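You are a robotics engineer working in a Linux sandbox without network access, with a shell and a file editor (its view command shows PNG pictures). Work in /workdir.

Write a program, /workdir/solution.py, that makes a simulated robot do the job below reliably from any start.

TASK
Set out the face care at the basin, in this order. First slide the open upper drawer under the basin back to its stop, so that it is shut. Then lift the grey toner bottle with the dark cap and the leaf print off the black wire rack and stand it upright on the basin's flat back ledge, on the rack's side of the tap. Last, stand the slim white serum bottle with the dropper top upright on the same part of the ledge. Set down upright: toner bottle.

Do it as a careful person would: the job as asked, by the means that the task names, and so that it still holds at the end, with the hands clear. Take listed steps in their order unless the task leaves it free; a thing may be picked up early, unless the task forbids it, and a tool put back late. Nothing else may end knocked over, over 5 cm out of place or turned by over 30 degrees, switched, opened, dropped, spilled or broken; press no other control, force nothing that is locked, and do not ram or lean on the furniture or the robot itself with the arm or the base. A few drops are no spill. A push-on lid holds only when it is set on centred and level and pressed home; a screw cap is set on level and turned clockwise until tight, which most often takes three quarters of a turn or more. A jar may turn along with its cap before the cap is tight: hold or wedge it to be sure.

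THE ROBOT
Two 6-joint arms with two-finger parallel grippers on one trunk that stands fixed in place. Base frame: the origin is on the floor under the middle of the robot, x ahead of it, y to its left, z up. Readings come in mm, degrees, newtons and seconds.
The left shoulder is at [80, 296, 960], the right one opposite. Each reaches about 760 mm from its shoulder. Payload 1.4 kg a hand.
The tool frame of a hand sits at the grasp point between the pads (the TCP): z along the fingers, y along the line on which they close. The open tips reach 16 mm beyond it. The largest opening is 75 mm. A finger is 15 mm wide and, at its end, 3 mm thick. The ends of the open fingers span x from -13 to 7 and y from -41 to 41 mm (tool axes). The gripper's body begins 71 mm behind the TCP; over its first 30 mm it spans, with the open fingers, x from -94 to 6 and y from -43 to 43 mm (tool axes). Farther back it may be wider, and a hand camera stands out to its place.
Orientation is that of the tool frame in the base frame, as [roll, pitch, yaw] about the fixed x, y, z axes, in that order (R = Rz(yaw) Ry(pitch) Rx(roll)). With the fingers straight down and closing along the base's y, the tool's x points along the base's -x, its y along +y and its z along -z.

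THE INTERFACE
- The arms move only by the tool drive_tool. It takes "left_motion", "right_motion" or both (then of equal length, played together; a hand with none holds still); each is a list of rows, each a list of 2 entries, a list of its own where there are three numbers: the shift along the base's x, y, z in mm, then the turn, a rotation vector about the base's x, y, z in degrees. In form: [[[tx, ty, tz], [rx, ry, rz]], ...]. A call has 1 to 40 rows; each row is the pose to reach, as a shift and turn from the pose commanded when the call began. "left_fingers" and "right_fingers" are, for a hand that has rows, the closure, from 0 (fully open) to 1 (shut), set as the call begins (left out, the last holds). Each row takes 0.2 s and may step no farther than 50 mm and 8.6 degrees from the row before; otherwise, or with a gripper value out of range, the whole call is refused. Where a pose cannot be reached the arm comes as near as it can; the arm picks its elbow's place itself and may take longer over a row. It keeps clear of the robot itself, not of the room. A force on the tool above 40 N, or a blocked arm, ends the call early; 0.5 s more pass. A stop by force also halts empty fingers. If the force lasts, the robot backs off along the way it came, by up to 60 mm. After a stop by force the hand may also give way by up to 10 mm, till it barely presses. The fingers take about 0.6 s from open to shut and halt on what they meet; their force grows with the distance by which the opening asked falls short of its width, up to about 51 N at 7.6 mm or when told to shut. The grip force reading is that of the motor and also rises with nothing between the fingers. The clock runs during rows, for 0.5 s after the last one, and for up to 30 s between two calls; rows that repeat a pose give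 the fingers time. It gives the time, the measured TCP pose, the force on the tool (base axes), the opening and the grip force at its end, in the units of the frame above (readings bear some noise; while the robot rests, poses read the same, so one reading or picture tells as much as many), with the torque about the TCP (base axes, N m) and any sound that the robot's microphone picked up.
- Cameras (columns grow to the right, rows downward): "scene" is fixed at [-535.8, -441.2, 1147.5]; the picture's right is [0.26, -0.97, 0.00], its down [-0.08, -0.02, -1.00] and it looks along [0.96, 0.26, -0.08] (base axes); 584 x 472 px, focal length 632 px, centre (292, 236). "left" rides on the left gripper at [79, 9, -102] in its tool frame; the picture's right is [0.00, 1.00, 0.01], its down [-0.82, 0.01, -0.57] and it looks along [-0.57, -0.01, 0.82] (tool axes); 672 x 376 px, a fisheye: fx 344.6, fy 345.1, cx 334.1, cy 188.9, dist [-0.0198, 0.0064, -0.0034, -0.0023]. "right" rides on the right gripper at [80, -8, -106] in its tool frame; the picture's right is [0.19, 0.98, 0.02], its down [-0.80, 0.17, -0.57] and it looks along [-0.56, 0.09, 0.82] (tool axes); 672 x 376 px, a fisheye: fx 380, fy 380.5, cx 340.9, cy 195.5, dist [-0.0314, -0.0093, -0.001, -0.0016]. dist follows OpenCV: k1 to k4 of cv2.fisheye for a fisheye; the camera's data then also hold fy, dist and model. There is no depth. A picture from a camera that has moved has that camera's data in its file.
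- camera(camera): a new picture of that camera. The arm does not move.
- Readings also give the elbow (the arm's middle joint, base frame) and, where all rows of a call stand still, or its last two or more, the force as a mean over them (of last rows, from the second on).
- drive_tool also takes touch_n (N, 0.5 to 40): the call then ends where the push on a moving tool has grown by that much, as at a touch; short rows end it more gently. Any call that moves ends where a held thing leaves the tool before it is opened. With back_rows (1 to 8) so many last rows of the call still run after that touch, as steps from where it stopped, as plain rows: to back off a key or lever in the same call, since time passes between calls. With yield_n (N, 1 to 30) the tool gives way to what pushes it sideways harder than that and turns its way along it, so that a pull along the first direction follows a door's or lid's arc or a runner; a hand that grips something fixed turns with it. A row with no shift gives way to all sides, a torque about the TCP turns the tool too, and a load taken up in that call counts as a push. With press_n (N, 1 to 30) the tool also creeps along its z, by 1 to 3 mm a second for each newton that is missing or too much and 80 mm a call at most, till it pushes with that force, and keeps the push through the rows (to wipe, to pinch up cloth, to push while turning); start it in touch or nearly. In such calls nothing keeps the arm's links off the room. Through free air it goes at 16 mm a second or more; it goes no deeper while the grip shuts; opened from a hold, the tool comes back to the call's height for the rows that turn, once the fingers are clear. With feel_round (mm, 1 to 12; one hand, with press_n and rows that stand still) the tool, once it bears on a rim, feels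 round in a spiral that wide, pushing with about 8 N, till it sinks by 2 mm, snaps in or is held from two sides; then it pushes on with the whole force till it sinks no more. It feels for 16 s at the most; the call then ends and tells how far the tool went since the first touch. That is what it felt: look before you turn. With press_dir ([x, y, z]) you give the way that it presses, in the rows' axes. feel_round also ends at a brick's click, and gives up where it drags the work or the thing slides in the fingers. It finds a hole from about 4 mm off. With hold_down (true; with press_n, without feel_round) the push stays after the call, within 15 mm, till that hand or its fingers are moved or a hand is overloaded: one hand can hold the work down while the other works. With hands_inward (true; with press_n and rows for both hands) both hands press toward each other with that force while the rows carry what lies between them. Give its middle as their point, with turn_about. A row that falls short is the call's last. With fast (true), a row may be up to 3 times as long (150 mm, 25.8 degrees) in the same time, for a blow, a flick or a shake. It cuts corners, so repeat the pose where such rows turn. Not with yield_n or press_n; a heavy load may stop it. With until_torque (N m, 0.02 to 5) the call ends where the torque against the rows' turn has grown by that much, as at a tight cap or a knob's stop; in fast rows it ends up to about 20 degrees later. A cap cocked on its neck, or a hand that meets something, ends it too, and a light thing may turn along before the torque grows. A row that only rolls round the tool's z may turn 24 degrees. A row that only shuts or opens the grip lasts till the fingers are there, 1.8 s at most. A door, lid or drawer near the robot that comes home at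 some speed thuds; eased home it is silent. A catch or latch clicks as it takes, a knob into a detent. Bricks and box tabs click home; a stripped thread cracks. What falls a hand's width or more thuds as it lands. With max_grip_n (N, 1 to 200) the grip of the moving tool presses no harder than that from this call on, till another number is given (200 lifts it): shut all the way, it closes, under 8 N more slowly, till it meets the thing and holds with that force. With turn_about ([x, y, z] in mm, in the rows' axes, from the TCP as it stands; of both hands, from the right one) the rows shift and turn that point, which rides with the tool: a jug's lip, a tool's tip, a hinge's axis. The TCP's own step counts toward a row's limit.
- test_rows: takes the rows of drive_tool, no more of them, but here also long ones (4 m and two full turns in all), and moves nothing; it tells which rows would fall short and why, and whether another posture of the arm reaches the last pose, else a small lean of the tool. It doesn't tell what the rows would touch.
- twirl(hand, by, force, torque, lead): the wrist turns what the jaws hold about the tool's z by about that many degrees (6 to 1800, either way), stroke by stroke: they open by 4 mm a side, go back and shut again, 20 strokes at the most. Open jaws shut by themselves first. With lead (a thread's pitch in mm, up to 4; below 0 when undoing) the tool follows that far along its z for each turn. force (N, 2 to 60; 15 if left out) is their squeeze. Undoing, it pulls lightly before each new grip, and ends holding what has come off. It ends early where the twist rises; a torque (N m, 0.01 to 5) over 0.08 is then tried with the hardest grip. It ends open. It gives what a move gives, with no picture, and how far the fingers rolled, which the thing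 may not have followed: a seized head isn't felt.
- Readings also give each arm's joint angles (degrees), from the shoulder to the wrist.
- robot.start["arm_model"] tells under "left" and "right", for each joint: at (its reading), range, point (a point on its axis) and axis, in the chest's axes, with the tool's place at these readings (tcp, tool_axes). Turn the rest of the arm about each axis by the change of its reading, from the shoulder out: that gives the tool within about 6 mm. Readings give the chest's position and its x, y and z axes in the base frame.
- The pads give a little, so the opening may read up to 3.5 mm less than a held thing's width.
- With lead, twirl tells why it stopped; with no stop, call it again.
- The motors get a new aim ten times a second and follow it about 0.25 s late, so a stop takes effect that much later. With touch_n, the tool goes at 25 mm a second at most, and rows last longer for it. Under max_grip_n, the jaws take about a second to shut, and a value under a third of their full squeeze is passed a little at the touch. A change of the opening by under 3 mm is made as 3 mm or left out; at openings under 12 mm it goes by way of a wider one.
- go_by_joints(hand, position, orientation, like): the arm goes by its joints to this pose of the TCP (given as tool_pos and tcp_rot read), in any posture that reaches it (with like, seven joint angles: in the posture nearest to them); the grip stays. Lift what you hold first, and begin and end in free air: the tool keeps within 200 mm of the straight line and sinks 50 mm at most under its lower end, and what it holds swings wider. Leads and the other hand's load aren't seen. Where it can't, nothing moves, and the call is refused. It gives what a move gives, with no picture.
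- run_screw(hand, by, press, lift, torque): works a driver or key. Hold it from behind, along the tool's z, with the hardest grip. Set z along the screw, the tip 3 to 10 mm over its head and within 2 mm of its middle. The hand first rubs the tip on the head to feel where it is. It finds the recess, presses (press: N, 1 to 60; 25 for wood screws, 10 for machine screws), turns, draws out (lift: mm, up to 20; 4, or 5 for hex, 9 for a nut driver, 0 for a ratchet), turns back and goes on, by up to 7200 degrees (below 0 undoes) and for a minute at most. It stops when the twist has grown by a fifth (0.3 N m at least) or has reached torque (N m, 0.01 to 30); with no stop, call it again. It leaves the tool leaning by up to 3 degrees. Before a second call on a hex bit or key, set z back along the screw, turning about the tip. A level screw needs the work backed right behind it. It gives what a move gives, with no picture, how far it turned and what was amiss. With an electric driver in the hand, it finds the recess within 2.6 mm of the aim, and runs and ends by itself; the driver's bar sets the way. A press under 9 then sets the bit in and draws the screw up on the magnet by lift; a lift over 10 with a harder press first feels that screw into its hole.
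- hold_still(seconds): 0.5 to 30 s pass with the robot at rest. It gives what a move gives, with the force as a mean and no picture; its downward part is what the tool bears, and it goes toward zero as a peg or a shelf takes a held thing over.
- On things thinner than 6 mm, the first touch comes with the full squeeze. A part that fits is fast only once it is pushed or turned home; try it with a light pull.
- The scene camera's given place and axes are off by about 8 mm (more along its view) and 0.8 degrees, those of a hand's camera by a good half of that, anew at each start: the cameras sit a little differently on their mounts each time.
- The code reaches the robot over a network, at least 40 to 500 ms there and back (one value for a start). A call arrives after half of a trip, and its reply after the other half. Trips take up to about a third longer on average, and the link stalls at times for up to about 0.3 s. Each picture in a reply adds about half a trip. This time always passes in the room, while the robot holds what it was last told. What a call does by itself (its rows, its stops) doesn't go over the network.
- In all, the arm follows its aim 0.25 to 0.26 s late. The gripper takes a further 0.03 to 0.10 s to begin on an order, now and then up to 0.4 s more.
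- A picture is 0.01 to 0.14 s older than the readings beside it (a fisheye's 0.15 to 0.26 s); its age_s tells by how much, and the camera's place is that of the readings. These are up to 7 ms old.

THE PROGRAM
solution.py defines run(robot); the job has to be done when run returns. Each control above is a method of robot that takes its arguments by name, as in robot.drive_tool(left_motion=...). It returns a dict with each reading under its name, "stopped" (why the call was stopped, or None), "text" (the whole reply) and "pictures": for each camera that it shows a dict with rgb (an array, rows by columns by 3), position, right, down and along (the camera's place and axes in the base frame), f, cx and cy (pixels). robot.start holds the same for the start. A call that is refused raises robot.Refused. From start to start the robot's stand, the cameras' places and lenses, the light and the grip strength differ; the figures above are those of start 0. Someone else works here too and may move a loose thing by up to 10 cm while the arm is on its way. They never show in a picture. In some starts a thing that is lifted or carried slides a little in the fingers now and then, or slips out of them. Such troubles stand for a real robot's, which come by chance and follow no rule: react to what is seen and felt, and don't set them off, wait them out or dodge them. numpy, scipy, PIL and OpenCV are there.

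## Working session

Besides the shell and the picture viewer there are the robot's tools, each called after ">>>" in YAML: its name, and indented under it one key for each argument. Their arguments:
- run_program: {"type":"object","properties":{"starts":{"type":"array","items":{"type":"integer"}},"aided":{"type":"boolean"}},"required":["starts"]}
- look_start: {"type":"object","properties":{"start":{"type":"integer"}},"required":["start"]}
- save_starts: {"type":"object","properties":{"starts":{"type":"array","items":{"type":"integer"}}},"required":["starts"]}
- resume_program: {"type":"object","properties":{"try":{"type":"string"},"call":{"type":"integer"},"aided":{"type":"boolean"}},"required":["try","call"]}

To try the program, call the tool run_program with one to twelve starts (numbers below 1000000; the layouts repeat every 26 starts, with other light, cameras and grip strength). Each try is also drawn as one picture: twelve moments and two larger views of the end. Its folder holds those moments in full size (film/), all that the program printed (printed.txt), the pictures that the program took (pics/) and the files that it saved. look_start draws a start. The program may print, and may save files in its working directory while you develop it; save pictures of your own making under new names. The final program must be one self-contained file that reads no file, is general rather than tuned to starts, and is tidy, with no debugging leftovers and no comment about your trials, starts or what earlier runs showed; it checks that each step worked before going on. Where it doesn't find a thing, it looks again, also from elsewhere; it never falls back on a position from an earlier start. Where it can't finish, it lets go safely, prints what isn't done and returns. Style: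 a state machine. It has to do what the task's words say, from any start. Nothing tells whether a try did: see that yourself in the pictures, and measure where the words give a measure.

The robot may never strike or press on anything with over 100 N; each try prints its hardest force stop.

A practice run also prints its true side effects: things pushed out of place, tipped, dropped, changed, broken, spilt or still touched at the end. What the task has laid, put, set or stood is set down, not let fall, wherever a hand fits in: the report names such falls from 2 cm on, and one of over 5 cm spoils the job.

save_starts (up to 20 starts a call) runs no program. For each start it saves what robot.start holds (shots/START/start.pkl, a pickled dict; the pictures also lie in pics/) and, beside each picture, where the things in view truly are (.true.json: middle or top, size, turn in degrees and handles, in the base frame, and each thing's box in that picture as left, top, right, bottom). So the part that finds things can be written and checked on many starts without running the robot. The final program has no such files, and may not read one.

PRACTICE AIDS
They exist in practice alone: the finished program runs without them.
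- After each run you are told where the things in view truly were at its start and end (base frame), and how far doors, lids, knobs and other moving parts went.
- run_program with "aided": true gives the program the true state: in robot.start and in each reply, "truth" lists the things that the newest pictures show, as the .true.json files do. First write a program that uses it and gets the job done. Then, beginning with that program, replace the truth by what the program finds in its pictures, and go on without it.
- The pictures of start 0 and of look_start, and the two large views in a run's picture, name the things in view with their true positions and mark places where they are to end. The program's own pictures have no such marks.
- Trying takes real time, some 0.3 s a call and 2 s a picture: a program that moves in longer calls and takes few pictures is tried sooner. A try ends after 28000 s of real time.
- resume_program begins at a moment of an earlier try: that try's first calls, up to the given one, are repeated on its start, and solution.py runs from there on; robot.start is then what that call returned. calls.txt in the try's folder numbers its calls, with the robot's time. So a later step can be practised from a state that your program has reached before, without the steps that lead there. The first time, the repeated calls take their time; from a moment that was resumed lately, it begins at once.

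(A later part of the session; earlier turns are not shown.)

```bash
cd /workdir/dev && wc -l parts/*.py && cat parts/p1.py parts/p2.py
```

```text
  373 parts/p1.py
  207 parts/p2.py
  340 parts/p3.py
  268 parts/p4.py
  257 parts/p5.py
 1445 total
"""Shut the drawer, then stand the toner and the serum on the basin's back ledge.

A state machine (Job) does the steps and checks each of them. It works in the room frame: the origin
is the middle of the ledge on the rack's side of the tap, x runs right along the wall, y points into
the wall and z up (mm, degrees). Where that frame lies, how far the arms' readings are off, how far
the drawer is out and where the bottles stand is all fitted to the pictures as the work goes on.
"""
from collections import namedtuple
from contextlib import contextmanager

import cv2
import numpy as np
from numpy.linalg import inv, norm
from scipy.spatial.transform import Rotation

X, Y, Z = np.eye(3)
NOTHING = np.zeros((0, 7))


class Setback(Exception):
    """A step did not work out."""


# ------------------------------------------------------------------------------------ geometry

def frame(rotation=np.eye(3), place=np.zeros(3)):
    """Homogeneous poses. Like most of the geometry here, it takes whole arrays of them."""
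    pose = np.zeros(np.broadcast_shapes(np.shape(rotation)[:-2], np.shape(place)[:-1]) + (4, 4))
    pose[..., :3, :3], pose[..., :3, 3], pose[..., 3, 3] = rotation, place, 1
    return pose


def vector(*parts):
    return np.stack(np.broadcast_arrays(*parts), -1).astype(float)


def shift(x=0, y=0, z=0):
    return frame(place=vector(x, y, z))


def turn(axis, degrees):
    j, k = {"x": (1, 2), "y": (2, 0), "z": (0, 1)}[axis]
    cos, sin = np.cos(np.radians(degrees)), np.sin(np.radians(degrees))
    pose = shift(np.zeros(np.shape(degrees)))
    pose[..., j, j], pose[..., j, k], pose[..., k, j], pose[..., k, k] = cos, -sin, sin, cos
    return pose


def nudge(twist):
    """The pose made of a shift and a rotation vector."""
    return frame(Rotation.from_rotvec(twist[..., 3:], degrees=True).as_matrix(), twist[..., :3])


def twist_of(pose):
    return np.r_[pose[:3, 3], Rotation.from_matrix(pose[:3, :3]).as_rotvec(degrees=True)]


def aim(place, heading, pitch, roll=0):
    """A tool pose whose fingers point along heading and down by pitch; unrolled, the camera hangs below."""
    return frame(place=place) @ turn("z", heading) @ turn("y", 90 + pitch) @ turn("z", roll)


def into(pose, points):
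    return (points - pose[..., None, :3, 3]) @ pose[..., :3, :3]


def out_of(pose, points):
    return points @ pose[..., :3, :3].swapaxes(-1, -2) + pose[..., None, :3, 3]


def unit(v):
    return v / (norm(v, axis=-1, keepdims=True) + 1e-9)


def angle(y, x):
    return np.degrees(np.arctan2(y, x))


def heading_of(way):
    return angle(way[1], way[0])


def grid(*axes):
    return [a.ravel() for a in np.meshgrid(*axes, indexing="ij")]


def between(a, b, step):
    """Poses on the straight way from a to b, at most step mm and a third as many degrees apart."""
    twist = twist_of(inv(a) @ b)
    count = int(max(norm(twist[:3]), 3 * norm(twist[3:])) / step) + 1
    return a @ nudge(np.outer(np.arange(1, count + 1) / count, twist))


def segment(a, b, width=0, light=(0, 0, 0), step=8):
    """Samples of an edge: place, direction, the lighter side of a step, the width of a dark line."""
    a, b = np.array(a, float), np.array(b, float)
    count = max(2, int(norm(b - a) / step))
    places = a + np.outer((np.arange(count) + .5) / count, b - a)
    return np.c_[places, np.tile(np.r_[unit(b - a), light, width], (count, 1))]


def gaps(balls, solids):
    """Distances of balls (x, y, z, r) from upright solids (x0, x1, y0, y1, z0, z1, rounding)."""
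    balls, solids = np.float32(balls)[..., None, :], np.float32(solids)

    def beyond(i):
        return np.maximum(solids[:, 2 * i] - balls[..., i], balls[..., i] - solids[:, 2 * i + 1])

    def corner(a, b):
        return np.where((a > 0) & (b > 0), np.sqrt(a * a + b * b), np.maximum(a, b))

    return corner(corner(beyond(0), beyond(1)) - solids[:, 6], beyond(2)) - balls[..., 3]


def sight_gaps(places, eye, solids):
    """How widely the lines of sight pass the solids that stand just before the places."""
    rays = places[:, None] + unit(eye - places)[:, None] * np.arange(8, 130, 6)[:, None]
    return gaps(np.insert(rays, 3, 0, -1), solids).min((1, 2), initial=99)


def hits(origins, ways, solids):
    """How far each ray goes, in lengths of its way, till it meets each solid's box."""
    ends = (np.float32(solids[:, :6]).reshape(-1, 3, 2).T - np.float32(origins)[..., None, :, None]) \
        / np.float32(ways + 1e-9)[..., None, :, None]
    near, far = ends.min(-3).max(-2), ends.max(-3).min(-2)
    return np.where((near < far) & (near > 0), near, np.inf)


def carried(pose, balls):
    places = out_of(pose, balls[..., :3])
    return np.concatenate([places, np.broadcast_to(balls[..., 3:], places.shape[:-1] + (1,))], -1)


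# ----------------------------------------------------------------------------------- the robot

SIDES = {"right": 1, "left": -1}
FULL_GAP, SELF_MARGIN = 75, 8
JOINT_LOW = np.array([-148, -88, 24, -88, 8, -118])
JOINT_HIGH = np.array([173, 118, 175, 88, 172, 118])
JOINT_SPARE = np.array([1.5, 1.5, 5, 1.5, 1.5, 1.5])
JOINT_FRICTION = np.array([.21, .6, .45, .33, .33, .28])
JOINT_GIVE = np.array([0, .046, .046, .35, .55, 0])
TRUNK = np.array([(-60, 175, -415, 415, 830, 893, 0), (0, 0, 0, 0, 0, 830, 90),
                  (-25, -25, 0, 0, 890, 1700, 40)])
LINK_BALLS = (np.array([(0, 0, 0, 55), (0, 0, 70, 45), (0, 0, 135, 42), (0, 0, 200, 42)]),
              np.array([(0, 0, 0, 50), (-60, 0, 70, 35), (-60, 0, 130, 35), (-60, 0, 190, 35)]),
              np.array([(0, 0, 0, 38), (-58, 0, 74, 36)]),
              np.array([(-44, 0, -160, 36), (-44, 0, -110, 32), (-70, 22, -78, 26), (-70, -22, -78, 26),
                        (-14, 24, -76, 24), (-14, -24, -76, 24), (20, 0, -120, 10), (50, 0, -120, 10)]))


def links(joints, side):
    """Upper arm, forearm, wrist and tool in the base frame."""
    q = np.moveaxis(joints, -1, 0)
    upper = shift(60, -300 * side, 960) @ turn("z", side * q[0]) @ shift(20) @ turn("y", q[1])
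    fore = upper @ shift(z=264) @ turn("y", q[2])
    wrist = fore @ shift(-60, 0, 245) @ turn("y", q[3])
    tool = wrist @ shift(z=74) @ turn("x", side * (q[4] - 90)) @ turn("z", side * q[5]) @ shift(44, 0, 166.3)
    return upper, fore, wrist, tool


def joints_for(tool, side):
    """Inverse kinematics. A pose that is out of reach gives joints beyond their range."""
    x, y, z = np.moveaxis((tool @ (-44, 0, -166.3, 1))[..., :3] - (60, -300 * side, 960), -1, 0)
    swing = angle(y, x)
    r = turn("z", -swing) @ tool
    lean = angle(r[..., 0, 2], r[..., 2, 2]) % 360
    out, up = np.hypot(x, y) - 20 - 74 * np.sin(np.radians(lean)), z - 74 * np.cos(np.radians(lean))
    upper, fore = 264, np.hypot(245, 60)
    cos = (out ** 2 + up ** 2 - upper ** 2 - fore ** 2) / (2 * upper * fore)
    bend = np.arccos(np.clip(cos, -1, 1))
    shoulder = angle(out, up) - angle(fore * np.sin(bend), upper + fore * np.cos(bend))
    elbow = np.degrees(bend) + angle(60, 245) - 50 * np.maximum(cos - 1, 0)
    splay = angle(-r[..., 1, 2], np.hypot(r[..., 1, 0], r[..., 1, 1]))
    return vector(side * swing, shoulder, elbow, lean - shoulder - elbow, 90 + side * splay,
                  side * angle(r[..., 1, 0], r[..., 1, 1]))


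def levers(joints, side):
    """How far, along each axis of the base, the tool moves for a degree of each joint."""
    joints = joints[..., None, :]
    return (links(joints + np.eye(6), side)[3] - links(joints, side)[3])[..., :3, 3]


def joint_room(joints):
    return np.minimum(joints - JOINT_LOW, JOINT_HIGH - joints).min(-1)


def finger_balls(gap):
    one = np.array([(4, 1.5, 14, 2), (-6, 1.5, 14, 2), (4, 2.3, 7, 2.5), (-10, 2, 7, 2), (4, 2.8, 0, 3),
                    (-16, 2, 0, 2), (3, 3.5, -8, 3.7), (-22, 3, -8, 2.5), (3, 4.7, -16, 4.8),
                    (-28, 3.5, -16, 3), (2, 6.3, -26, 6.4), (-36, 5, -26, 4), (1, 8.4, -38, 8.5),
                    (-46, 7, -38, 6), (-2, 12, -54, 12), (-56, 10, -54, 10)])
    one[:, 1] += gap / 2
    return np.vstack([one, one * (1, -1, 1, 1)])


def finger_edges(gap):
    """The fingers' outline as the hand's camera sees it, in the tool frame."""
    parts = [segment((10.4, 16 - gap / 2, -64.9), (10.4, 30 - gap / 2, -64.9), light=Z, step=2)]
    for side in (1, -1):
        for a, b, light in (((-11.4, -.1, 8), (-53.5, 2.5, -40), -Y), ((7.1, 3.9, 10), (7.2, 7, -8), Y),
                            ((7.9, 10.5, -20), (9.3, 19.8, -46), Y), ((7.1, 2.1, 15.7), (7.1, 3.3, 15.7), Z)):
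            a, b, light = np.array([a + Y * gap / 2, b + Y * gap / 2, light]) * (1, side, 1)
            parts.append(segment(a, b, light=light, step=2))
    return np.vstack(parts)


def finger_shapes(gap):
    one = np.array([(-5, 0, 15), (5, 3, 15), (6, 10, -12), (7, 25, -48), (7, 26, -72), (-70, 0, -72)]) + Y * gap / 2
    return one, one * (1, -1, 1), np.array([(7, -60, -62), (7, 45, -62), (7, 45, -100), (7, -60, -100)])


# ------------------------------------------------------------------ the furniture and the bottles

WALL, SIDE_WALL = 68.5, -548.8
BASIN_HEIGHT, LEDGE = 850, (80, 45)
RACK_FLOOR, RACK_RAIL = 164, 190.5
DRAWER_FACE = -357
LIP_LEFT, LIP_RIGHT, LIP_FRONT, LIP_BACK, LIP_LOW, LIP_HIGH = -310, -9.2, -383.5, -340.5, -100.8, -85.1
FLOORS = ((48, 180, -10, 56, RACK_FLOOR), (-430, 92, -45, 56, 0), (45, 92, -360, -45, 0))
FURNITURE = np.array([
    (-2000, 2000, WALL, 500, -900, 1500, 0),       # wall
    (-1000, SIDE_WALL, -1500, 100, -900, 1500, 0),  # side wall
    (-1000, -320, -1500, -500, -900, 1500, 0),     # door
    (-550, 215, 35, 200, 338, 800, 0),             # sill
    (-550, 215, 5, 200, 420, 800, 0),              # plants on the sill
    (-448, 102, -74, 100, -70, 0, 0),              # ledge
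    (38, 102, -372, 0, -70, 0, 0),                 # right rim
    (-448, -280, -372, 0, -70, 0, 0),              # left rim
    (-448, 102, -372, -280, -70, 0, 0),            # front rim
    (-448, 102, -96, 0, -70, -14, 0),              # the bowl's slopes
    (16, 102, -372, 0, -70, -20, 0),
    (-15, 102, -372, 0, -70, -56, 0),
    (-445, 92, -345, 100, -900, -70, 0),           # vanity
    (-445, 92, -385, 100, -900, -300, 0),          # lower drawer
    (-175, -175, 2, 2, 0, 155, 26),                # tap
    (-190, -175, -110, 0, 45, 150, 20),            # spout and lever
    (33, 192, -26, -21, 160, RACK_RAIL, 0),        # rack's front
    (33, 39, -26, 70, 160, RACK_RAIL, 0),          # rack's left end
    (187, 192, -26, 70, 160, RACK_RAIL, 0),        # rack's right end
    (33, 192, -26, 70, 160, RACK_FLOOR, 0),        # rack's floor
    (243, 243, -40, -40, -200, 1200, 30),          # vine
    (130, 900, -380, 100, -900, -110, 0),          # trolley
    (470, 900, -170, 100, -900, 100, 0),           # cistern
])


SURFACES = np.array([                              # large boxes and their colours
    (-2000, 2000, WALL, 500, -900, 1500, 140, 140, 140),
    (-1000, SIDE_WALL, -600, 100, -900, 1500, 140, 140, 140),
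    (-1000, -480, -1200, -600, -900, 1500, 130, 90, 55),
    (-448, 102, -372, 100, -70, 0, 165, 165, 165),
    (-445, 92, -400, 100, -900, -70, 50, 53, 60),
    (-600, 1200, -2000, 100, -1000, -850, 45, 45, 45),
    (130, 950, -500, 100, -900, -150, 100, 100, 100),
])


def furniture_edges():
    parts = [segment((a, WALL, z), (b, WALL, z), 2)
             for a, b, z in ((-540, 1100, 54.8), (230, 1100, 354.5), (120, 420, -245.1))]
    parts += [segment((x, WALL, a), (x, WALL, b), 2) for x, a, b in
              ((-196.3, 65, 325), (404.1, 65, 345), (1004, 65, 345), (103.5, 5, 50), (-496.3, 0, 50),
               (SIDE_WALL, 0, 330))]
    parts += [segment((SIDE_WALL, a, z), (SIDE_WALL, -330, z), 2) for a, z in ((55, 54.8), (20, 354.5))]
    parts.append(segment((SIDE_WALL, -231.5, 65), (SIDE_WALL, -231.5, 345), 2))
    for z, width in ((187.7, 5), (163.1, 4)):
        parts.append(segment((48, -23.4, z), (177, -23.4, z), width))
        parts += [segment((x, -11, z), (x, 50, z), width) for x in (35.8, 189.4)]
    parts += [segment((x, -22.8, 170), (x, -22.8, 183), 3.5) for x in 47.1 + 11.85 * np.arange(12)]
    parts += [segment((-447.7, -340, -.4), (-447.7, 40, -.4), light=X - Z),
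              segment((-423, 64.3, -.4), (72, 64.3, -.4), light=-Y - Z),
              segment((97.8, -340, -70), (97.8, 40, -70), light=Z - X / 10),
              segment((-423, -367.9, -70), (72, -367.9, -70), light=Z + Y / 10)]
    return np.vstack(parts)


FURNITURE_EDGES = furniture_edges()


def drawer_edges(opening):
    """The outline of the drawer's white handle."""
    edges = np.vstack([
        segment((LIP_LEFT, LIP_FRONT, LIP_LOW), (LIP_RIGHT, LIP_FRONT, LIP_LOW), light=Z + Y / 10),
        segment((LIP_LEFT, LIP_BACK, LIP_HIGH), (LIP_RIGHT, LIP_BACK, LIP_HIGH), light=-Y - Z),
        segment((LIP_LEFT, LIP_FRONT, LIP_HIGH), (LIP_LEFT, LIP_BACK, LIP_HIGH), light=X, step=3),
        segment((LIP_RIGHT, LIP_FRONT, LIP_HIGH), (LIP_RIGHT, LIP_BACK, LIP_HIGH), light=-X, step=3)])
    edges[:, 1] -= opening
    return edges


def drawer_solids(opening):
    return np.array([(LIP_LEFT, LIP_RIGHT, LIP_FRONT - opening, 0, LIP_LOW, LIP_HIGH, 0),
                     (-445, 92, DRAWER_FACE - opening, 0, -400, LIP_HIGH, 0)])


# A profile's rows hold height and radius, as shares of the whole, and the colour from there up.
# neck is the row at which the cap begins; weight is in newtons.
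Kind = namedtuple("Kind", "radius height weight neck profile")
BLACK, COAL, SLATE, TILE = (25, 25, 25), (50, 50, 50), (45, 55, 66), (105, 105, 105)
GREY, WHITE, BLUE, PINK = (150, 150, 156), (195, 195, 195), (152, 168, 186), (190, 152, 152)
LOST_IN_SHADOW = (COAL, SLATE)
LIKE = .45
BOTTLES = {
    "micellar water": Kind(21.7, 167, 2, 4, np.array([
        (0, 1, *SLATE), (.39, 1, *BLUE), (.77, 1, *BLUE), (.83, .86, *BLUE), (.87, .57, *GREY), (1, .57, *TILE)])),
    "shampoo": Kind(14.6, 66, .4, 3, np.array([
        (0, 1, *PINK), (.66, 1, *PINK), (.78, .82, *PINK), (.85, .56, *WHITE), (1, .56, *TILE)])),
    "serum": Kind(13.1, 122, .45, 2, np.array([
        (0, 1, *WHITE), (.54, 1, *WHITE), (.607, .63, *BLACK), (.756, .63, *GREY), (.757, .38, *GREY),
        (.95, .42, *GREY), (1, .2, *TILE)])),
    "toner": Kind(20.1, 119, 1.1, 4, np.array([
        (0, 1, *GREY), (.69, 1, *GREY), (.75, .94, *GREY), (.79, .8, *GREY), (.825, .53, *COAL), (1, .53, *TILE)])),
}


def tone(rgb):
    """Brightness and two hue components, on a scale where the strength of the light drops out."""
    return np.log(np.float32(rgb) + 25) @ np.float32([(1 / 3, 1.5, -1), (1 / 3, 0, 2), (1 / 3, -1.5, -1)])


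def bottle_edges(kind, pose, radius, height, eye):
    """A bottle's outline, and the rims of its dark cap, as seen from eye."""
    x, y, z = into(pose, eye)[0]
    toward, parts = np.arctan2(y, x), []
    for (z0, r0, *colour), (z1, r1, *_) in zip(kind.profile, kind.profile[1:]):
        dark = tuple(colour) in (BLACK, COAL)
        count = 10 if dark else int(np.sqrt(3 * (z1 - z0) * kind.height))
        z0, z1, r0, r1 = z0 * height, z1 * height, r0 * radius, r1 * radius
        slope, share = (r1 - r0) / (z1 - z0), (np.arange(count)[:, None] + 1.5) / (count + 2)
        grazing = np.arccos(np.clip((r0 + slope * (z - z0)) / np.hypot(x, y), -1, 1))
        for way in (toward - grazing, toward + grazing):
            out = vector(np.cos(way), np.sin(way), 0)
            places = out * (r0 + share * (r1 - r0)) + Z * (z0 + share * (z1 - z0))
            if tuple(colour) not in LOST_IN_SHADOW:
                parts.append((places, unit(Z + slope * out), out if dark else -out))
        if dark:
            for level, back, light in ((z0, False, -Z), (z1, z > z1, Z)):
                way = toward + np.pi * back + np.linspace(-.7, .7, 7)
                out = vector(np.cos(way), np.sin(way), 0)
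                parts.append((out * r0 + Z * level, np.cross(Z, out), light))
    places, along, light = np.hstack([np.broadcast_arrays(*part) for part in parts])
    return np.c_[out_of(pose, places), along @ pose[:3, :3].T, light @ pose[:3, :3].T, np.zeros(len(places))]


def bottle_contrasts(kind, span):
    """Pairs of points, span mm to either side of a bottle's borders, with the change of tone between them.

    A row holds the level as a share of the height, both points' offsets from there (x points at the
    viewer) and the direction of the change.
    """
    rows = []
    for (z0, r0, *colour), (z1, r1, *above) in zip(kind.profile, kind.profile[1:]):
        r0, r1, rise = r0 * kind.radius, r1 * kind.radius, (z1 - z0) * kind.height
        for z, r in np.linspace((z0, r0), (z1, r1), int(np.sqrt(2 * rise)) + 2)[1:-1]:
            if z * kind.height > RACK_RAIL - RACK_FLOOR and tuple(colour) not in LOST_IN_SHADOW:
                for side in (Y, -Y):
                    out = span * unit(side * rise + Z * (r0 - r1))
                    rows.append(np.r_[z, side * r - out, side * r + out, unit(tone(TILE) - tone(colour))])
        for way in np.linspace(-.8, .8, 8) if above != colour else ():
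            rim = vector(np.cos(way), np.sin(way), 0) * r1
            over = rim * Y + Z * .7 * rim[0] if z1 == 1 else rim
            rows.append(np.r_[z1, rim - span * Z, over + span * Z, unit(tone(above) - tone(colour))])
    return np.array(rows)


def bottle_solids(kind, foot, radius, height):
    x, y, z = foot
    return np.array([(x, x, y, y, z + a[0] * height, z + b[0] * height, radius * (a[1] + b[1]) / 2)
                     for a, b in zip(kind.profile, kind.profile[1:])])


# -------------------------------------------------------------------------------------- seeing

class View:
    """One picture, with the means to compare a model to it."""

    def __init__(self, picture):
        self.picture, self.f = picture, picture["f"]
        u, _, v = np.linalg.svd(np.transpose([picture[k] for k in ("right", "down", "along")]))
        self.given = frame(u @ v, picture["position"])
        self.pose = None
        rgb = np.float32(picture["rgb"])
        self.grey = np.log(rgb.mean(2) + 12)
        self.tones = tone(cv2.GaussianBlur(rgb, (0, 0), 1))
        self.free = np.pad(np.ones(np.subtract(self.grey.shape, 8), np.uint8), 4)
        self.distances, self.maps = None, {}

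    def pixel(self, points):
        p, (x, y, z) = self.picture, np.moveaxis(points, -1, 0)
        if "dist" in p:
            r = np.sqrt(x * x + y * y) + 1e-6
            theta, k = np.arctan2(r, z), p["dist"]
            t = np.minimum(theta, 1.25) ** 2
            scale = theta * (1 + t * (k[0] + t * (k[1] + t * (k[2] + t * k[3])))) / r
        else:
            scale = 1 / np.maximum(z, .01)
        return np.stack([p["cx"] + self.f * scale * x, p["cy"] + p.get("fy", self.f) * scale * y], -1)

    def cells(self, uv):
        rows, columns = self.grey.shape
        return np.clip(uv[..., 1] + .5, 0, rows - 1).astype(int), np.clip(uv[..., 0] + .5, 0, columns - 1).astype(int)

    def shows(self, points):
        return self.free[self.cells(self.pixel(points))]

    def hide_shape(self, corners):
        outline = np.linspace(corners, np.roll(corners, -1, 0), 8, axis=1).reshape(-1, 3)
        outline = [self.pixel(outline).round().astype(np.int32)]
        cv2.fillPoly(self.free, outline, 0)
        cv2.polylines(self.free, outline, True, 0, 20)

    def hide_balls(self, balls):
        for ball in balls[balls[:, 2] > balls[:, 3]]:
            cv2.circle(self.free, self.pixel(ball[:3]).astype(int).tolist(), int(self.f * ball[3] / norm(ball[:3])), 0, -1)

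    def detail(self, blur):
        """The fine pattern, with the shading taken out."""
        return np.tanh((cv2.GaussianBlur(self.grey, (0, 0), blur) - cv2.GaussianBlur(self.grey, (0, 0), 2.5 * blur)) / .06)

    def nearness(self, reach):
        """Maps of how near a dark line (12 directions) or a step (24 directions) is, less what chance gives."""
        if self.distances is None:
            rows, columns = np.mgrid[-8:9, -8:9]
            lines, steps = [], []
            for way in np.arange(12) * np.pi / 12:
                across, along = columns * np.cos(way) + rows * np.sin(way), rows * np.cos(way) - columns * np.sin(way)
                kernels = [np.exp(-(across - offset) ** 2 / .72 - along ** 2 / 18) for offset in (-5, -2, 0, 2, 5)]
                a, b, c, d, e = (cv2.filter2D(self.grey, -1, np.float32(k / k.sum())) for k in kernels)
                lines.append(np.maximum(np.minimum(b, d), np.minimum(a, e) - .25) - c)
                steps.append(d - b)
            lines, steps = np.array(lines), np.concatenate([steps, np.negative(steps)])
            peak = cv2.dilate(steps.max(0), np.ones((3, 3)))
            found = np.concatenate([lines > np.maximum(.03, .7 * lines.max(0)), steps > np.maximum(.1, .92 * peak)])
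            self.distances = np.array([cv2.distanceTransform(1 - f * self.free, cv2.DIST_L2, 3) for f in found])
        if reach not in self.maps:
            near = np.maximum(0, 1 - self.distances / reach)
            self.maps[reach] = np.float16([(n - cv2.blur(n, (4 * reach + 21,) * 2)) * self.free for n in near])
        return self.maps[reach]

    def score(self, edges, poses, reach):
        """How well the edges lie on the picture's for each of the camera poses."""
        places, along, light = np.split(np.float32(edges[:, :9]), 3, 1)
        maps, scores = self.nearness(reach), []
        for batch in np.array_split(np.float32(poses), len(poses) // 500 + 1):
            rays = places - batch[:, None, :3, 3]
            uv = self.pixel(rays @ batch[:, :3, :3])
            du, dv = np.moveaxis(self.pixel((rays + along) @ batch[:, :3, :3]) - uv, -1, 0)
            flipped = np.einsum("pek,ek->pe", rays, np.cross(along, light)) < 0
            way = np.rint(np.arctan2(du, -dv) * 12 / np.pi).astype(int)
            layer = np.where(edges[:, 9] > 0, way % 12, 12 + (way + 12 * flipped) % 24)
            broadside = np.sqrt((du * du + dv * dv) * np.einsum("pek,pek->pe", rays, rays)) / self.f
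            scores.append((maps[(layer, *self.cells(uv))] * np.minimum(broadside, 1)).sum(1))
        return np.concatenate(scores)

    def match(self, edges, pose, reach):
        """Looks across each edge sample. Gives where it is found, its normal and a weight (0 if unseen)."""
        places, along, light, width = np.split(edges, (3, 6, 9), 1)
        rays = places - pose[:3, 3]
        scale = self.f / norm(rays, axis=1, keepdims=True)
        uv = self.pixel(into(pose, places))
        tangent = self.pixel(into(pose, places + along)) - uv
        usable = self.free[self.cells(uv)] * (norm(tangent / scale, axis=1) > .25)
        tangent = unit(tangent)
        normal = tangent[:, ::-1] * (-1, 1)
        offsets, half = np.arange(-reach, reach + .1, .5), width * scale / 2

        def profile(extra):
            at = uv[:, None] + (offsets + extra)[..., None] * normal[:, None]
            return np.mean([cv2.remap(self.grey, np.float32(at + k * tangent[:, None]), None, cv2.INTER_LINEAR,
                                      borderMode=cv2.BORDER_REPLICATE) for k in (-3, -1.5, 0, 1.5, 3)], 0)

        inner = np.maximum(half - 1.2, 0)
        a, b, c, d = profile(-half - 1.5), profile(-inner), profile(inner), profile(half + 1.5)
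        line = np.minimum((a - b + d - c) / 2, 2 * np.minimum(a - b, d - c))
        step = (np.exp(d) - np.exp(a)) / (2 * np.exp(d).mean(1, keepdims=True))
        response = np.where(width > 0, line, step * np.sign((rays * np.cross(along, light)).sum(1, keepdims=True)))
        peaks = (response[:, 1:-1] >= response[:, :-2]) & (response[:, 1:-1] > response[:, 2:])
        merit = peaks * (response * np.exp(-.5 * (offsets / reach) ** 2))[:, 1:-1]
        best = merit.argmax(1) + 1
        before, peak, after = (response[np.arange(len(best)), best + k] for k in (-1, 0, 1))
        offset = offsets[best] + np.clip((before - after) / np.minimum(before - 2 * peak + after, -1e-9), -1, 1) / 4
        return uv + offset[:, None] * normal, normal, usable * (merit.max(1) > .025) * np.clip(10 * peak, 0, 1)

    def resemblance(self, stands):
        """Correlation of the picture with a rough drawing of the room, for each pose of the robot in it."""
        across, down = grid(np.linspace(-1, 1, 13) * 320 / self.f, np.linspace(-1, 1, 9) * 200 / self.f)
        ways = vector(across, down, 1)
        ways = ways[self.shows(ways) & np.isinf(hits(self.given[:3, 3], ways @ self.given[:3, :3].T, TRUNK)).all(-1) > 0]
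        poses = stands @ self.given
        met = hits(poses[:, None, :3, 3], ways @ poses[:, :3, :3].swapaxes(1, 2), SURFACES).argmin(-1)
        seen, drawn = cv2.blur(self.tones, (25, 25))[self.cells(self.pixel(ways))], tone(SURFACES[:, 6:])[met]
        seen, drawn = (unit((t - t.mean(-2, keepdims=True)).reshape(-1, seen.size)) for t in (seen, drawn))
        return drawn @ seen[0]

    def likeness(self, kind, feet, heights, span, screens=NOTHING):
        """How much (-1 to 1) that bottle seems to stand on each of the feet, and the share of it in view."""
        level, inner, outer, change = np.split(bottle_contrasts(kind, span), (1, 4, 7), 1)
        eye = self.pose[:3, 3]
        facing = np.float32(inv(self.pose) @ frame(place=feet) @ turn("z", heading_of((eye - feet).T)))
        inner, outer = (out_of(facing, np.float32(np.multiply.outer(heights, level * Z) + offset))
                        for offset in (inner, outer))
        bare = sight_gaps(out_of(self.pose, outer[0]), eye, screens) > 0
        inner, outer = self.cells(self.pixel(inner)), self.cells(self.pixel(outer))
        seen = self.free[inner] * self.free[outer] * bare
        agreement = np.tanh(((self.tones[outer] - self.tones[inner]) * change).sum(-1) / .25)
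        return (agreement * seen).sum(-1) / (seen.sum(-1) + 1), seen.mean(-1)


class Belief:
    """A joint Gaussian estimate of named groups of unknowns."""

    def __init__(self):
        self.mean, self.cov, self.slots = np.zeros(0), np.zeros((0, 0)), {}
        self.random = np.random.default_rng(0)

    def __getitem__(self, name):
        return self.mean[self.slots[name]]

    def assume(self, name, mean, sigma):
        if name not in self.slots:
            self.slots[name] = len(self.mean) + np.arange(len(sigma))
            self.mean, self.cov = np.pad(self.mean, (0, len(sigma))), np.pad(self.cov, (0, len(sigma)))
        self.loosen(name, sigma, keep=0)
        self.mean[self.slots[name]] = mean

    def loosen(self, name, sigma, keep=1.):
        i = self.slots[name]
        self.mean[i] *= keep
        self.cov[i] *= keep
        self.cov[:, i] *= keep
        self.cov[i, i] += np.square(sigma)

    def slopes(self, function, names):
        """The function's value and its derivatives by the named unknowns."""
        value = function()
        slopes = np.zeros((len(value), len(self.mean)))
        for i in np.concatenate([self.slots[name] for name in names]):
            self.mean[i] += .01
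            slopes[:, i] = (function() - value) / .01
            self.mean[i] -= .01
        return value, slopes

    def align(self, view, camera, edges, names):
        """Moves the estimate, within its uncertainty, to where the edges roughly lie on the picture's."""
        pose = camera()
        _, slopes = self.slopes(lambda: twist_of(inv(pose) @ camera()), names)
        root = np.linalg.cholesky(slopes @ self.cov @ slopes.T + 1e-6 * np.eye(6))
        wide = norm(root[3:]) > 1
        best = np.zeros((1, 6))
        for spread, reach in zip((1, .5, .25, .12, .06), (12, 12, 6, 6, 3) if wide else (6, 3, 3)):
            tries = self.random.choice(best, 2000 if wide else 600)
            tries = np.vstack([best, tries + spread * self.random.normal(size=tries.shape)])
            merit = view.score(edges, pose @ nudge(tries @ root.T), reach) - .3 * (tries ** 2).sum(1)
            best = tries[np.argsort(-merit)[:20]]
        self.mean += self.cov @ slopes.T @ np.linalg.solve(root.T, best[0])

    def absorb(self, view, camera, edges, names, least):
        """Fits camera() and edges() to the picture. Keeps the fit if at least so many samples agree."""
        prior, certainty = self.mean.copy(), inv(self.cov)
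        self.align(view, camera, edges()[::2], names)
        for reach in (5, 3, 2, 2):
            found, normal, weight = view.match(edges(), camera(), reach)
            miss, slopes = self.slopes(
                lambda: ((view.pixel(into(camera(), edges()[:, :3])) - found) * normal).sum(1), names)
            for _ in range(5):
                trust = .5 * weight / (1 + (miss / (.4 * reach)) ** 2) ** 2
                sharpness = certainty + slopes.T @ (slopes * trust[:, None])
                change = -np.linalg.solve(sharpness, slopes.T @ (trust * miss) + certainty @ (self.mean - prior))
                self.mean += change
                miss += slopes @ change
        agreeing = int(((weight > 0) & (np.abs(miss) < 1)).sum())
        if agreeing < least:
            self.mean = prior
            return 0
        self.cov = inv(sharpness)
        return agreeing
```

```bash
cd /workdir/dev && cat parts/p3.py
```

```text
# ------------------------------------------------------------------------ the arms and the room

class Arm:
    """Moves one arm along true joint angles, making up for its offsets, backlash, friction and load."""

    def __init__(self, world, name):
        self.world, self.belief, self.name, self.side = world, world.belief, name, SIDES[name]
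        self.sent = self.reading()
        self.home = joints_for(self.sent, self.side)
        self.way, self.sag, self.bearing = np.zeros((3, 6))
        self.weight = 0
        self.window = View(world.robot.start["pictures"][name])
        self.bracket = inv(self.sent) @ self.window.given
        self.sightings = 0
        self.unknowns = [(name, part) for part in ("offset", "play", "backlash", "tool", "camera")]
        self.belief.assume((name, "offset"), 0, [1, 2, 2, 2, 2, 2])
        self.belief.assume((name, "play"), 0, [.15] * 6)
        self.belief.assume((name, "backlash"), [.15, .06, .04, .05, .08, .1], [.06] * 6)
        self.belief.assume((name, "tool"), 0, [1, 1, 1, .3, .3, .3])
        self.belief.assume((name, "camera"), 0, [3, 3, 6, .5, .5, .5])
        self.hide_fingers(self.window)

    def feel(self, what):
        return np.array(self.world.readings[f"{self.name}_{what}"])

    @property
    def gap(self):
        return float(self.feel("finger_gap"))

    def reading(self):
        return frame(Rotation.from_euler("xyz", self.feel("tcp_rot"), degrees=True).as_matrix(), self.feel("tool_pos"))

    def error(self):
        offset, play, backlash = (self.belief[name] for name in self.unknowns[:3])
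        return offset + play - backlash * self.way

    def joints(self):
        return joints_for(self.reading(), self.side) + self.error()

    def hand(self):
        """The tool's true pose in the room."""
        return inv(self.world.room()) @ links(self.joints(), self.side)[3] @ nudge(self.belief[self.name, "tool"])

    def mount(self):
        """The camera's true pose in the tool frame."""
        return inv(nudge(self.belief[self.name, "tool"])) @ self.bracket @ nudge(self.belief[self.name, "camera"])

    def solve(self, poses):
        return joints_for(self.world.room() @ poses @ inv(nudge(self.belief[self.name, "tool"])), self.side)

    def hand_balls(self):
        return np.vstack([LINK_BALLS[3], carried(self.mount(), np.array([(0, 0, -13, 16)]))])

    def balls(self, joints, gap):
        """Links, camera and fingers as balls in the base frame."""
        shapes = LINK_BALLS[:3] + (np.vstack([self.hand_balls(), finger_balls(gap)]),)
        return np.concatenate([carried(pose, shape) for pose, shape in zip(links(joints, self.side), shapes)], -2)

    def hide_fingers(self, view):
        for shape in finger_shapes(self.gap):
            view.hide_shape(into(self.mount(), shape))

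    def picture(self):
        """A new view. The first ones also tell, by the fingers, how the camera sits on the hand."""
        view = View(self.world.robot.camera(camera=self.name)["pictures"][self.name])
        if self.sightings < 2 and self.gap > 50:
            edges = finger_edges(self.gap)
            self.sightings += self.belief.absorb(view, self.mount, lambda: edges, self.unknowns[3:], 50) > 0
        self.hide_fingers(view)
        return view

    def send(self, poses, gap=None, **options):
        rows = np.concatenate([between(a, b, 24) for a, b in zip([self.sent, *poses], poses)])
        if gap is not None:
            options[self.name + "_fingers"] = float(np.clip(1 - gap / FULL_GAP, 0, 1))
        for first in range(0, len(rows), 40):
            batch = rows[first:first + 40]
            turns = Rotation.from_matrix(batch[:, :3, :3] @ self.sent[:3, :3].T).as_rotvec(degrees=True)
            options[self.name + "_motion"] = np.stack([batch[:, :3, 3] - self.sent[:3, 3], turns], 1).tolist()
            reply = self.world.readings = self.world.robot.drive_tool(**options)
            self.sent = batch[-1]
            if reply["stopped"] or "out of reach" in reply["text"]:
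                self.sent, (self.sag, self.bearing) = self.reading(), np.zeros((2, 6))
                break
        if reply["stopped"]:
            raise Setback(f"the {self.name} arm was stopped: {reply['stopped']}")

    def set_gap(self, gap, **options):
        self.send([self.sent] * 4, gap, **options)

    def relax(self):
        """Stays where it is, without pressing or bearing anything."""
        self.weight, (self.sag, self.bearing) = 0, np.zeros((2, 6))
        self.send([links(joints_for(self.reading(), self.side), self.side)[3]])

    def follow(self, path, gap=None, insist=.4):
        """Leads each joint by its friction and load. A share of what it then lacks is added to later moves."""
        start = at = self.joints()
        order, orders = joints_for(self.sent, self.side) - self.bearing, []
        for goal in path:
            going = np.abs(goal - at) > np.where((goal - at) * self.way > 0, .03, JOINT_FRICTION / 3)
            self.way, at = np.where(going, np.sign(goal - at), self.way), np.where(going, goal, at)
            friction = JOINT_FRICTION * np.interp(np.abs(goal - start), (1, 5), (.85, 1.1))
            order = np.where(going, goal - self.error() + self.sag + self.way * friction, order)
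            self.bearing = JOINT_GIVE * self.weight * levers(goal, self.side)[:, 2]
            orders.append(np.clip(order + self.bearing, JOINT_LOW - JOINT_SPARE, JOINT_HIGH + JOINT_SPARE))
        self.send(links(np.array(orders), self.side)[3], gap)
        miss = twist_of(inv(links(at, self.side)[3]) @ links(self.joints(), self.side)[3])
        if insist and (norm(miss[:3]) > 45 or norm(miss[3:]) > 15):
            raise Setback(f"the {self.name} arm has not got where it was sent")
        self.sag = np.clip(self.sag + insist * (at - self.joints()) * (orders[-1] == order + self.bearing), -5, 5)

    def glide(self, *poses, step=8, **options):
        """Moves the hand through the poses in straight lines."""
        path = self.solve(np.concatenate([between(a, b, step) for a, b in zip([self.hand(), *poses], poses)]))
        if joint_room(path).min() < -8:
            raise Setback("the way is out of reach")
        self.follow(path, **options)

    def settle(self, pose, tolerance=1.3):
        for _ in range(4):
            miss = twist_of(inv(pose) @ self.hand())
            if max(norm(miss[:3]), norm(miss[3:])) < tolerance:
                break
            self.glide(pose, step=5)


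class World:
    """All that is known of the room and the robot."""

    def __init__(self, robot):
        self.robot, self.readings, self.belief = robot, robot.start, Belief()
        self.random = self.belief.random
        self.arms = [Arm(self, name) for name in SIDES]
        self.belief.assume("scene", 0, [7, 7, 12, .7, .7, .7])
        self.opening = None
        self.floors = {}
        self.looked = {arm: arm.home for arm in self.arms}

    def room(self):
        """The room frame in the base frame."""
        *place, yaw = self.belief["room"]
        return shift(*place) @ turn("z", yaw)

    def bottle(self, name):
        """Foot, radius and height of a standing bottle."""
        x, y, radius, height = self.belief[name]
        return vector(x, y, self.floors[name]), radius, height

    def neighbours(self, name):
        return [other for other in BOTTLES if other != name and self.floors.get(other) == self.floors[name]]

    @contextmanager
    def supposing(self, name, foot):
        """Lets plans be made as if the bottle stood elsewhere."""
        known = self.belief.mean.copy()
        self.belief.mean[self.belief.slots[name][:2]] = foot[:2]
        yield
        self.belief.mean = known

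    def other(self, arm):
        return self.arms[arm is self.arms[0]]

    def fixtures(self):
        return np.vstack([FURNITURE, drawer_solids(self.opening or 0)])

    def things(self, but=None):
        """The bottles as solids; while none is known, all the space over the rack."""
        if not self.floors:
            return np.array([(33, 192, -26, 70, RACK_FLOOR, 340, 0)])
        return np.vstack([NOTHING] + [bottle_solids(BOTTLES[name], *self.bottle(name))
                                      for name in self.floors if name != but])

    def body(self, arm):
        """The trunk and the other arm as solids in the base frame."""
        other = self.other(arm)
        x, y, z, r = other.balls(other.joints(), other.gap).T
        return np.vstack([TRUNK, vector(x, x, y, y, z - r, z + r, r)[(r > 8) | (np.arange(len(r)) % 8 == 3)]])

    def clearances(self, arm, joints, gap, solids):
        """For each of the arm's balls, its distance from the solids and from the rest of the robot."""
        if len(joints) > 500:
            return np.concatenate([self.clearances(arm, part, gap, solids) for part in np.array_split(joints, 4)])
        balls = arm.balls(joints, gap)[..., 2:, :]
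        shoulder = (60, 60, -300 * arm.side, -300 * arm.side, 890, 980, 50)
        return np.minimum(gaps(carried(inv(self.room()), balls), solids).min(-1, initial=999),
                          gaps(balls, np.vstack([self.body(arm), shoulder])).min(-1) - SELF_MARGIN)

    def scene_picture(self):
        view = View(self.robot.camera(camera="scene")["pictures"]["scene"])
        for arm in self.arms:
            view.hide_balls(carried(inv(view.given), arm.balls(arm.joints(), arm.gap)))
        return view

    def guess_room(self, views):
        """Tries all stands from which the rack can be reached, and assumes the one that suits the views.

        All views tell by their large surfaces; the first one also tells by its edges.
        """
        view = views[0]
        x, y, heading = self.random.uniform((-450, -1150, -10), (900, -350, 220), (200000, 3)).T
        stands = shift(x, y, -BASIN_HEIGHT) @ turn("z", heading)
        shoulders = out_of(stands, np.array([(60, 300, 960), (60, -300, 960)]))
        stands = stands[(norm(shoulders - (60, 0, 200), axis=-1).min(1) < 850) & (shoulders[..., 1].max(1) < -150)]
        merit = view.score(FURNITURE_EDGES[::5], stands @ view.given, 16)
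        best = np.argsort(-merit)[:3000]
        for kept, spread, reach in ((400, 1, 12), (200, .6, 12), (100, .5, 6), (50, .3, 6), (10, .2, 3)):
            merit = merit[best] + 20 * sum(each.resemblance(stands[best]) for each in views)
            twists = spread * self.random.normal(size=(12000, 6)) * (20, 20, 12, .7, .7, 3)
            twists[::12000 // kept] = 0
            stands = nudge(twists) @ np.repeat(stands[best[np.argsort(-merit)[:kept]]], 12000 // kept, 0)
            oddness = (stands[:, :2, 2] ** 2).sum(1) / .014 ** 2 + (stands[:, 2, 3] + BASIN_HEIGHT) ** 2 / 20 ** 2
            merit = view.score(FURNITURE_EDGES[::3], stands @ view.given, reach) - .5 * oddness
            best = merit.reshape(kept, -1).argmax(1) + np.arange(kept) * (12000 // kept)
        room = inv(stands[merit.argmax()])
        self.belief.assume("room", [*room[:3, 3], heading_of(room[:, 0])], [30, 30, 20, 3])

    def study(self, view, arm=None, least=25):
        """Fits the furniture and the known bottles to a view; tells how many edge samples agree."""
        def camera():
            return arm.hand() @ arm.mount() if arm else inv(self.room()) @ view.given @ nudge(self.belief["scene"])

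        def outline():
            parts = [FURNITURE_EDGES]
            for name in names:
                foot, radius, height = self.bottle(name)
                parts.append(bottle_edges(BOTTLES[name], shift(*foot), radius, height, eye))
            return np.vstack(parts)

        names = list(self.floors) if arm else []
        if arm:
            other = self.other(arm)
            view.hide_balls(carried(inv(self.room() @ camera()), other.balls(other.joints(), other.gap)))
            keep = .95 * np.exp(-norm(arm.joints() - self.looked[arm]) / 60)
            self.belief.loosen((arm.name, "play"), np.array([.12, .2, .2, .25, .15, .15]) * np.sqrt(1 - keep ** 2), keep)
            self.belief.loosen("room", [.3, .3, .3, .03])
            self.looked[arm] = arm.joints()
        for name in names:
            self.belief.loosen(name, [.5, .5, .05, .2])
        eye = camera()[:3, 3]
        bare = sight_gaps(outline()[:, :3], eye, self.things()) > -2
        agreeing = self.belief.absorb(view, camera, lambda: outline()[bare],
                                      ["room", *(arm.unknowns if arm else ["scene"]), *names], least)
        view.pose = camera()
        return agreeing

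    def drawer_opening(self, view):
        """How far the drawer is out, or None if the view doesn't show its handle."""
        openings = np.arange(-6., 290)
        merit = view.score(drawer_edges(0), shift(y=openings) @ view.pose, 3)
        return openings[merit.argmax()] if merit.max() > 15 else None

    def likeness(self, name, feet, height, views, span=2):
        values, shares = np.swapaxes([view.likeness(BOTTLES[name], feet, height, span) for view in views], 0, 1)
        return (values * shares ** 2).sum(0) / np.maximum((shares ** 2).sum(0), .6 * len(views))

    def looks_like(self, name, view):
        """How much the view shows the bottle where it is believed to stand, and the share of it in view."""
        foot, _, height = self.bottle(name)
        feet = foot + self.random.normal(size=(200, 3))
        values, shares = view.likeness(BOTTLES[name], feet, np.full(200, height), 2, self.things(but=name))
        return values.max(), shares.mean()

    def locate(self, name, views):
        """Searches all free flat places for the standing bottle, and keeps it if it is there."""
        kind, taken = BOTTLES[name], self.things() if self.floors else NOTHING
        feet = np.vstack([vector(*grid(np.arange(x0, x1, 3), np.arange(y0, y1, 5), [z])) for x0, x1, y0, y1, z in FLOORS])
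        feet = feet[gaps(np.insert(feet + 30 * Z, 3, kind.radius, 1), taken).min(1, initial=0) > -8]
        heights = np.full(len(feet), kind.height)
        merit = self.likeness(name, feet, heights, views, 4)
        for spread, span in ((3, 3), (1.5, 2), (.7, 1.5)):
            picks = self.random.choice(np.argsort(-merit)[:25], 2000)
            change = spread * self.random.normal(size=(2000, 3))
            feet, heights = feet[picks] + change * (1, 1, 0), heights[picks] + change[:, 2]
            merit = self.likeness(name, feet, heights, views, span) - 8 * (heights / kind.height - 1) ** 2
        if merit.max() > LIKE:
            x, y, self.floors[name] = feet[merit.argmax()]
            self.belief.assume(name, [x, y, kind.radius, heights[merit.argmax()]], [2, 4, .6, 2.5])
        return merit.max()

    def survey(self, views, floor):
        """Forgets what stood on that floor, and looks in the views for all bottles whose place is unknown."""
        self.floors = {name: level for name, level in self.floors.items() if level != floor}
        for name in BOTTLES:
            if name not in self.floors:
                self.locate(name, views)


class Load:
    """A bottle in the fingers. Its print tells, from picture to picture, how it slides in them."""

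    def __init__(self, arm, grasp):
        self.arm, self.name, self.grasp = arm, grasp.name, grasp
        foot, radius, height = arm.world.bottle(self.name)
        self.origin = shift(*foot) @ turn("z", heading_of(arm.hand()[:, 2]))
        self.seat = inv(arm.hand()) @ self.origin @ shift(z=grasp.level)
        self.seat[1, 3] = 0
        self.slip = np.zeros(6)
        level, way = arm.world.random.uniform((.15, -.8), (.95, .8), (1500, 2)).T
        girth = radius * np.interp(level, *BOTTLES[self.name].profile.T[:2])
        self.skin = np.float32(vector(-girth * np.cos(way), girth * np.sin(way), level * height))
        self.remember(arm.picture())

    def grip(self, slip=None):
        """The pose of the bottle's foot in the tool frame; its x points the way of the fingers."""
        return self.seat @ nudge(self.slip if slip is None else slip) @ shift(z=-self.grasp.level)

    def foot(self):
        return self.arm.hand() @ self.grip()

    def tool_at(self, feet):
        return feet @ inv(self.grip())

    def reserve(self):
        """How much farther it can slide before the fingers lose it."""
        return self.grasp.reserve + self.slip[2]

    def remember(self, view):
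        camera, foot = self.arm.hand() @ self.arm.mount(), self.foot()
        places = out_of(foot, self.skin)
        bare = sight_gaps(places, camera[:3, 3], np.vstack([FURNITURE, self.arm.world.things(but=self.name)])) > 3
        bare &= view.shows(into(camera, places)) > 0
        self.view, self.marks, self.cells = view, self.skin[bare], view.cells(view.pixel(into(camera, places[bare])))

    def track(self, view):
        random, sigma, best = self.arm.world.random, np.array([1.5, .5, 12, 1, 3, 2]), np.zeros((1, 6))
        for spread, blur in ((1, 4), (.4, 2.5), (.2, 1.5), (.1, 1.5)):
            tries = np.vstack([best, random.choice(best, 800) + spread * sigma * random.normal(size=(800, 6))])
            tries = tries[tries[:, 2] < 4]
            cells = view.cells(view.pixel(out_of(np.float32(inv(self.arm.mount()) @ self.grip(self.slip + tries)), self.marks)))
            seen = view.free[cells]
            fit = (unit(view.detail(blur)[cells] * seen) * unit(self.view.detail(blur)[self.cells] * seen)).sum(1)
            fit *= np.minimum(seen.sum(1) / 600, 1)
            best = tries[np.argsort(.015 * ((tries / sigma) ** 2).sum(1) - fit)[:15]]
        if fit.max() > .3:
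            self.slip = self.slip + best[0]
        self.remember(view)
        return fit.max()
```

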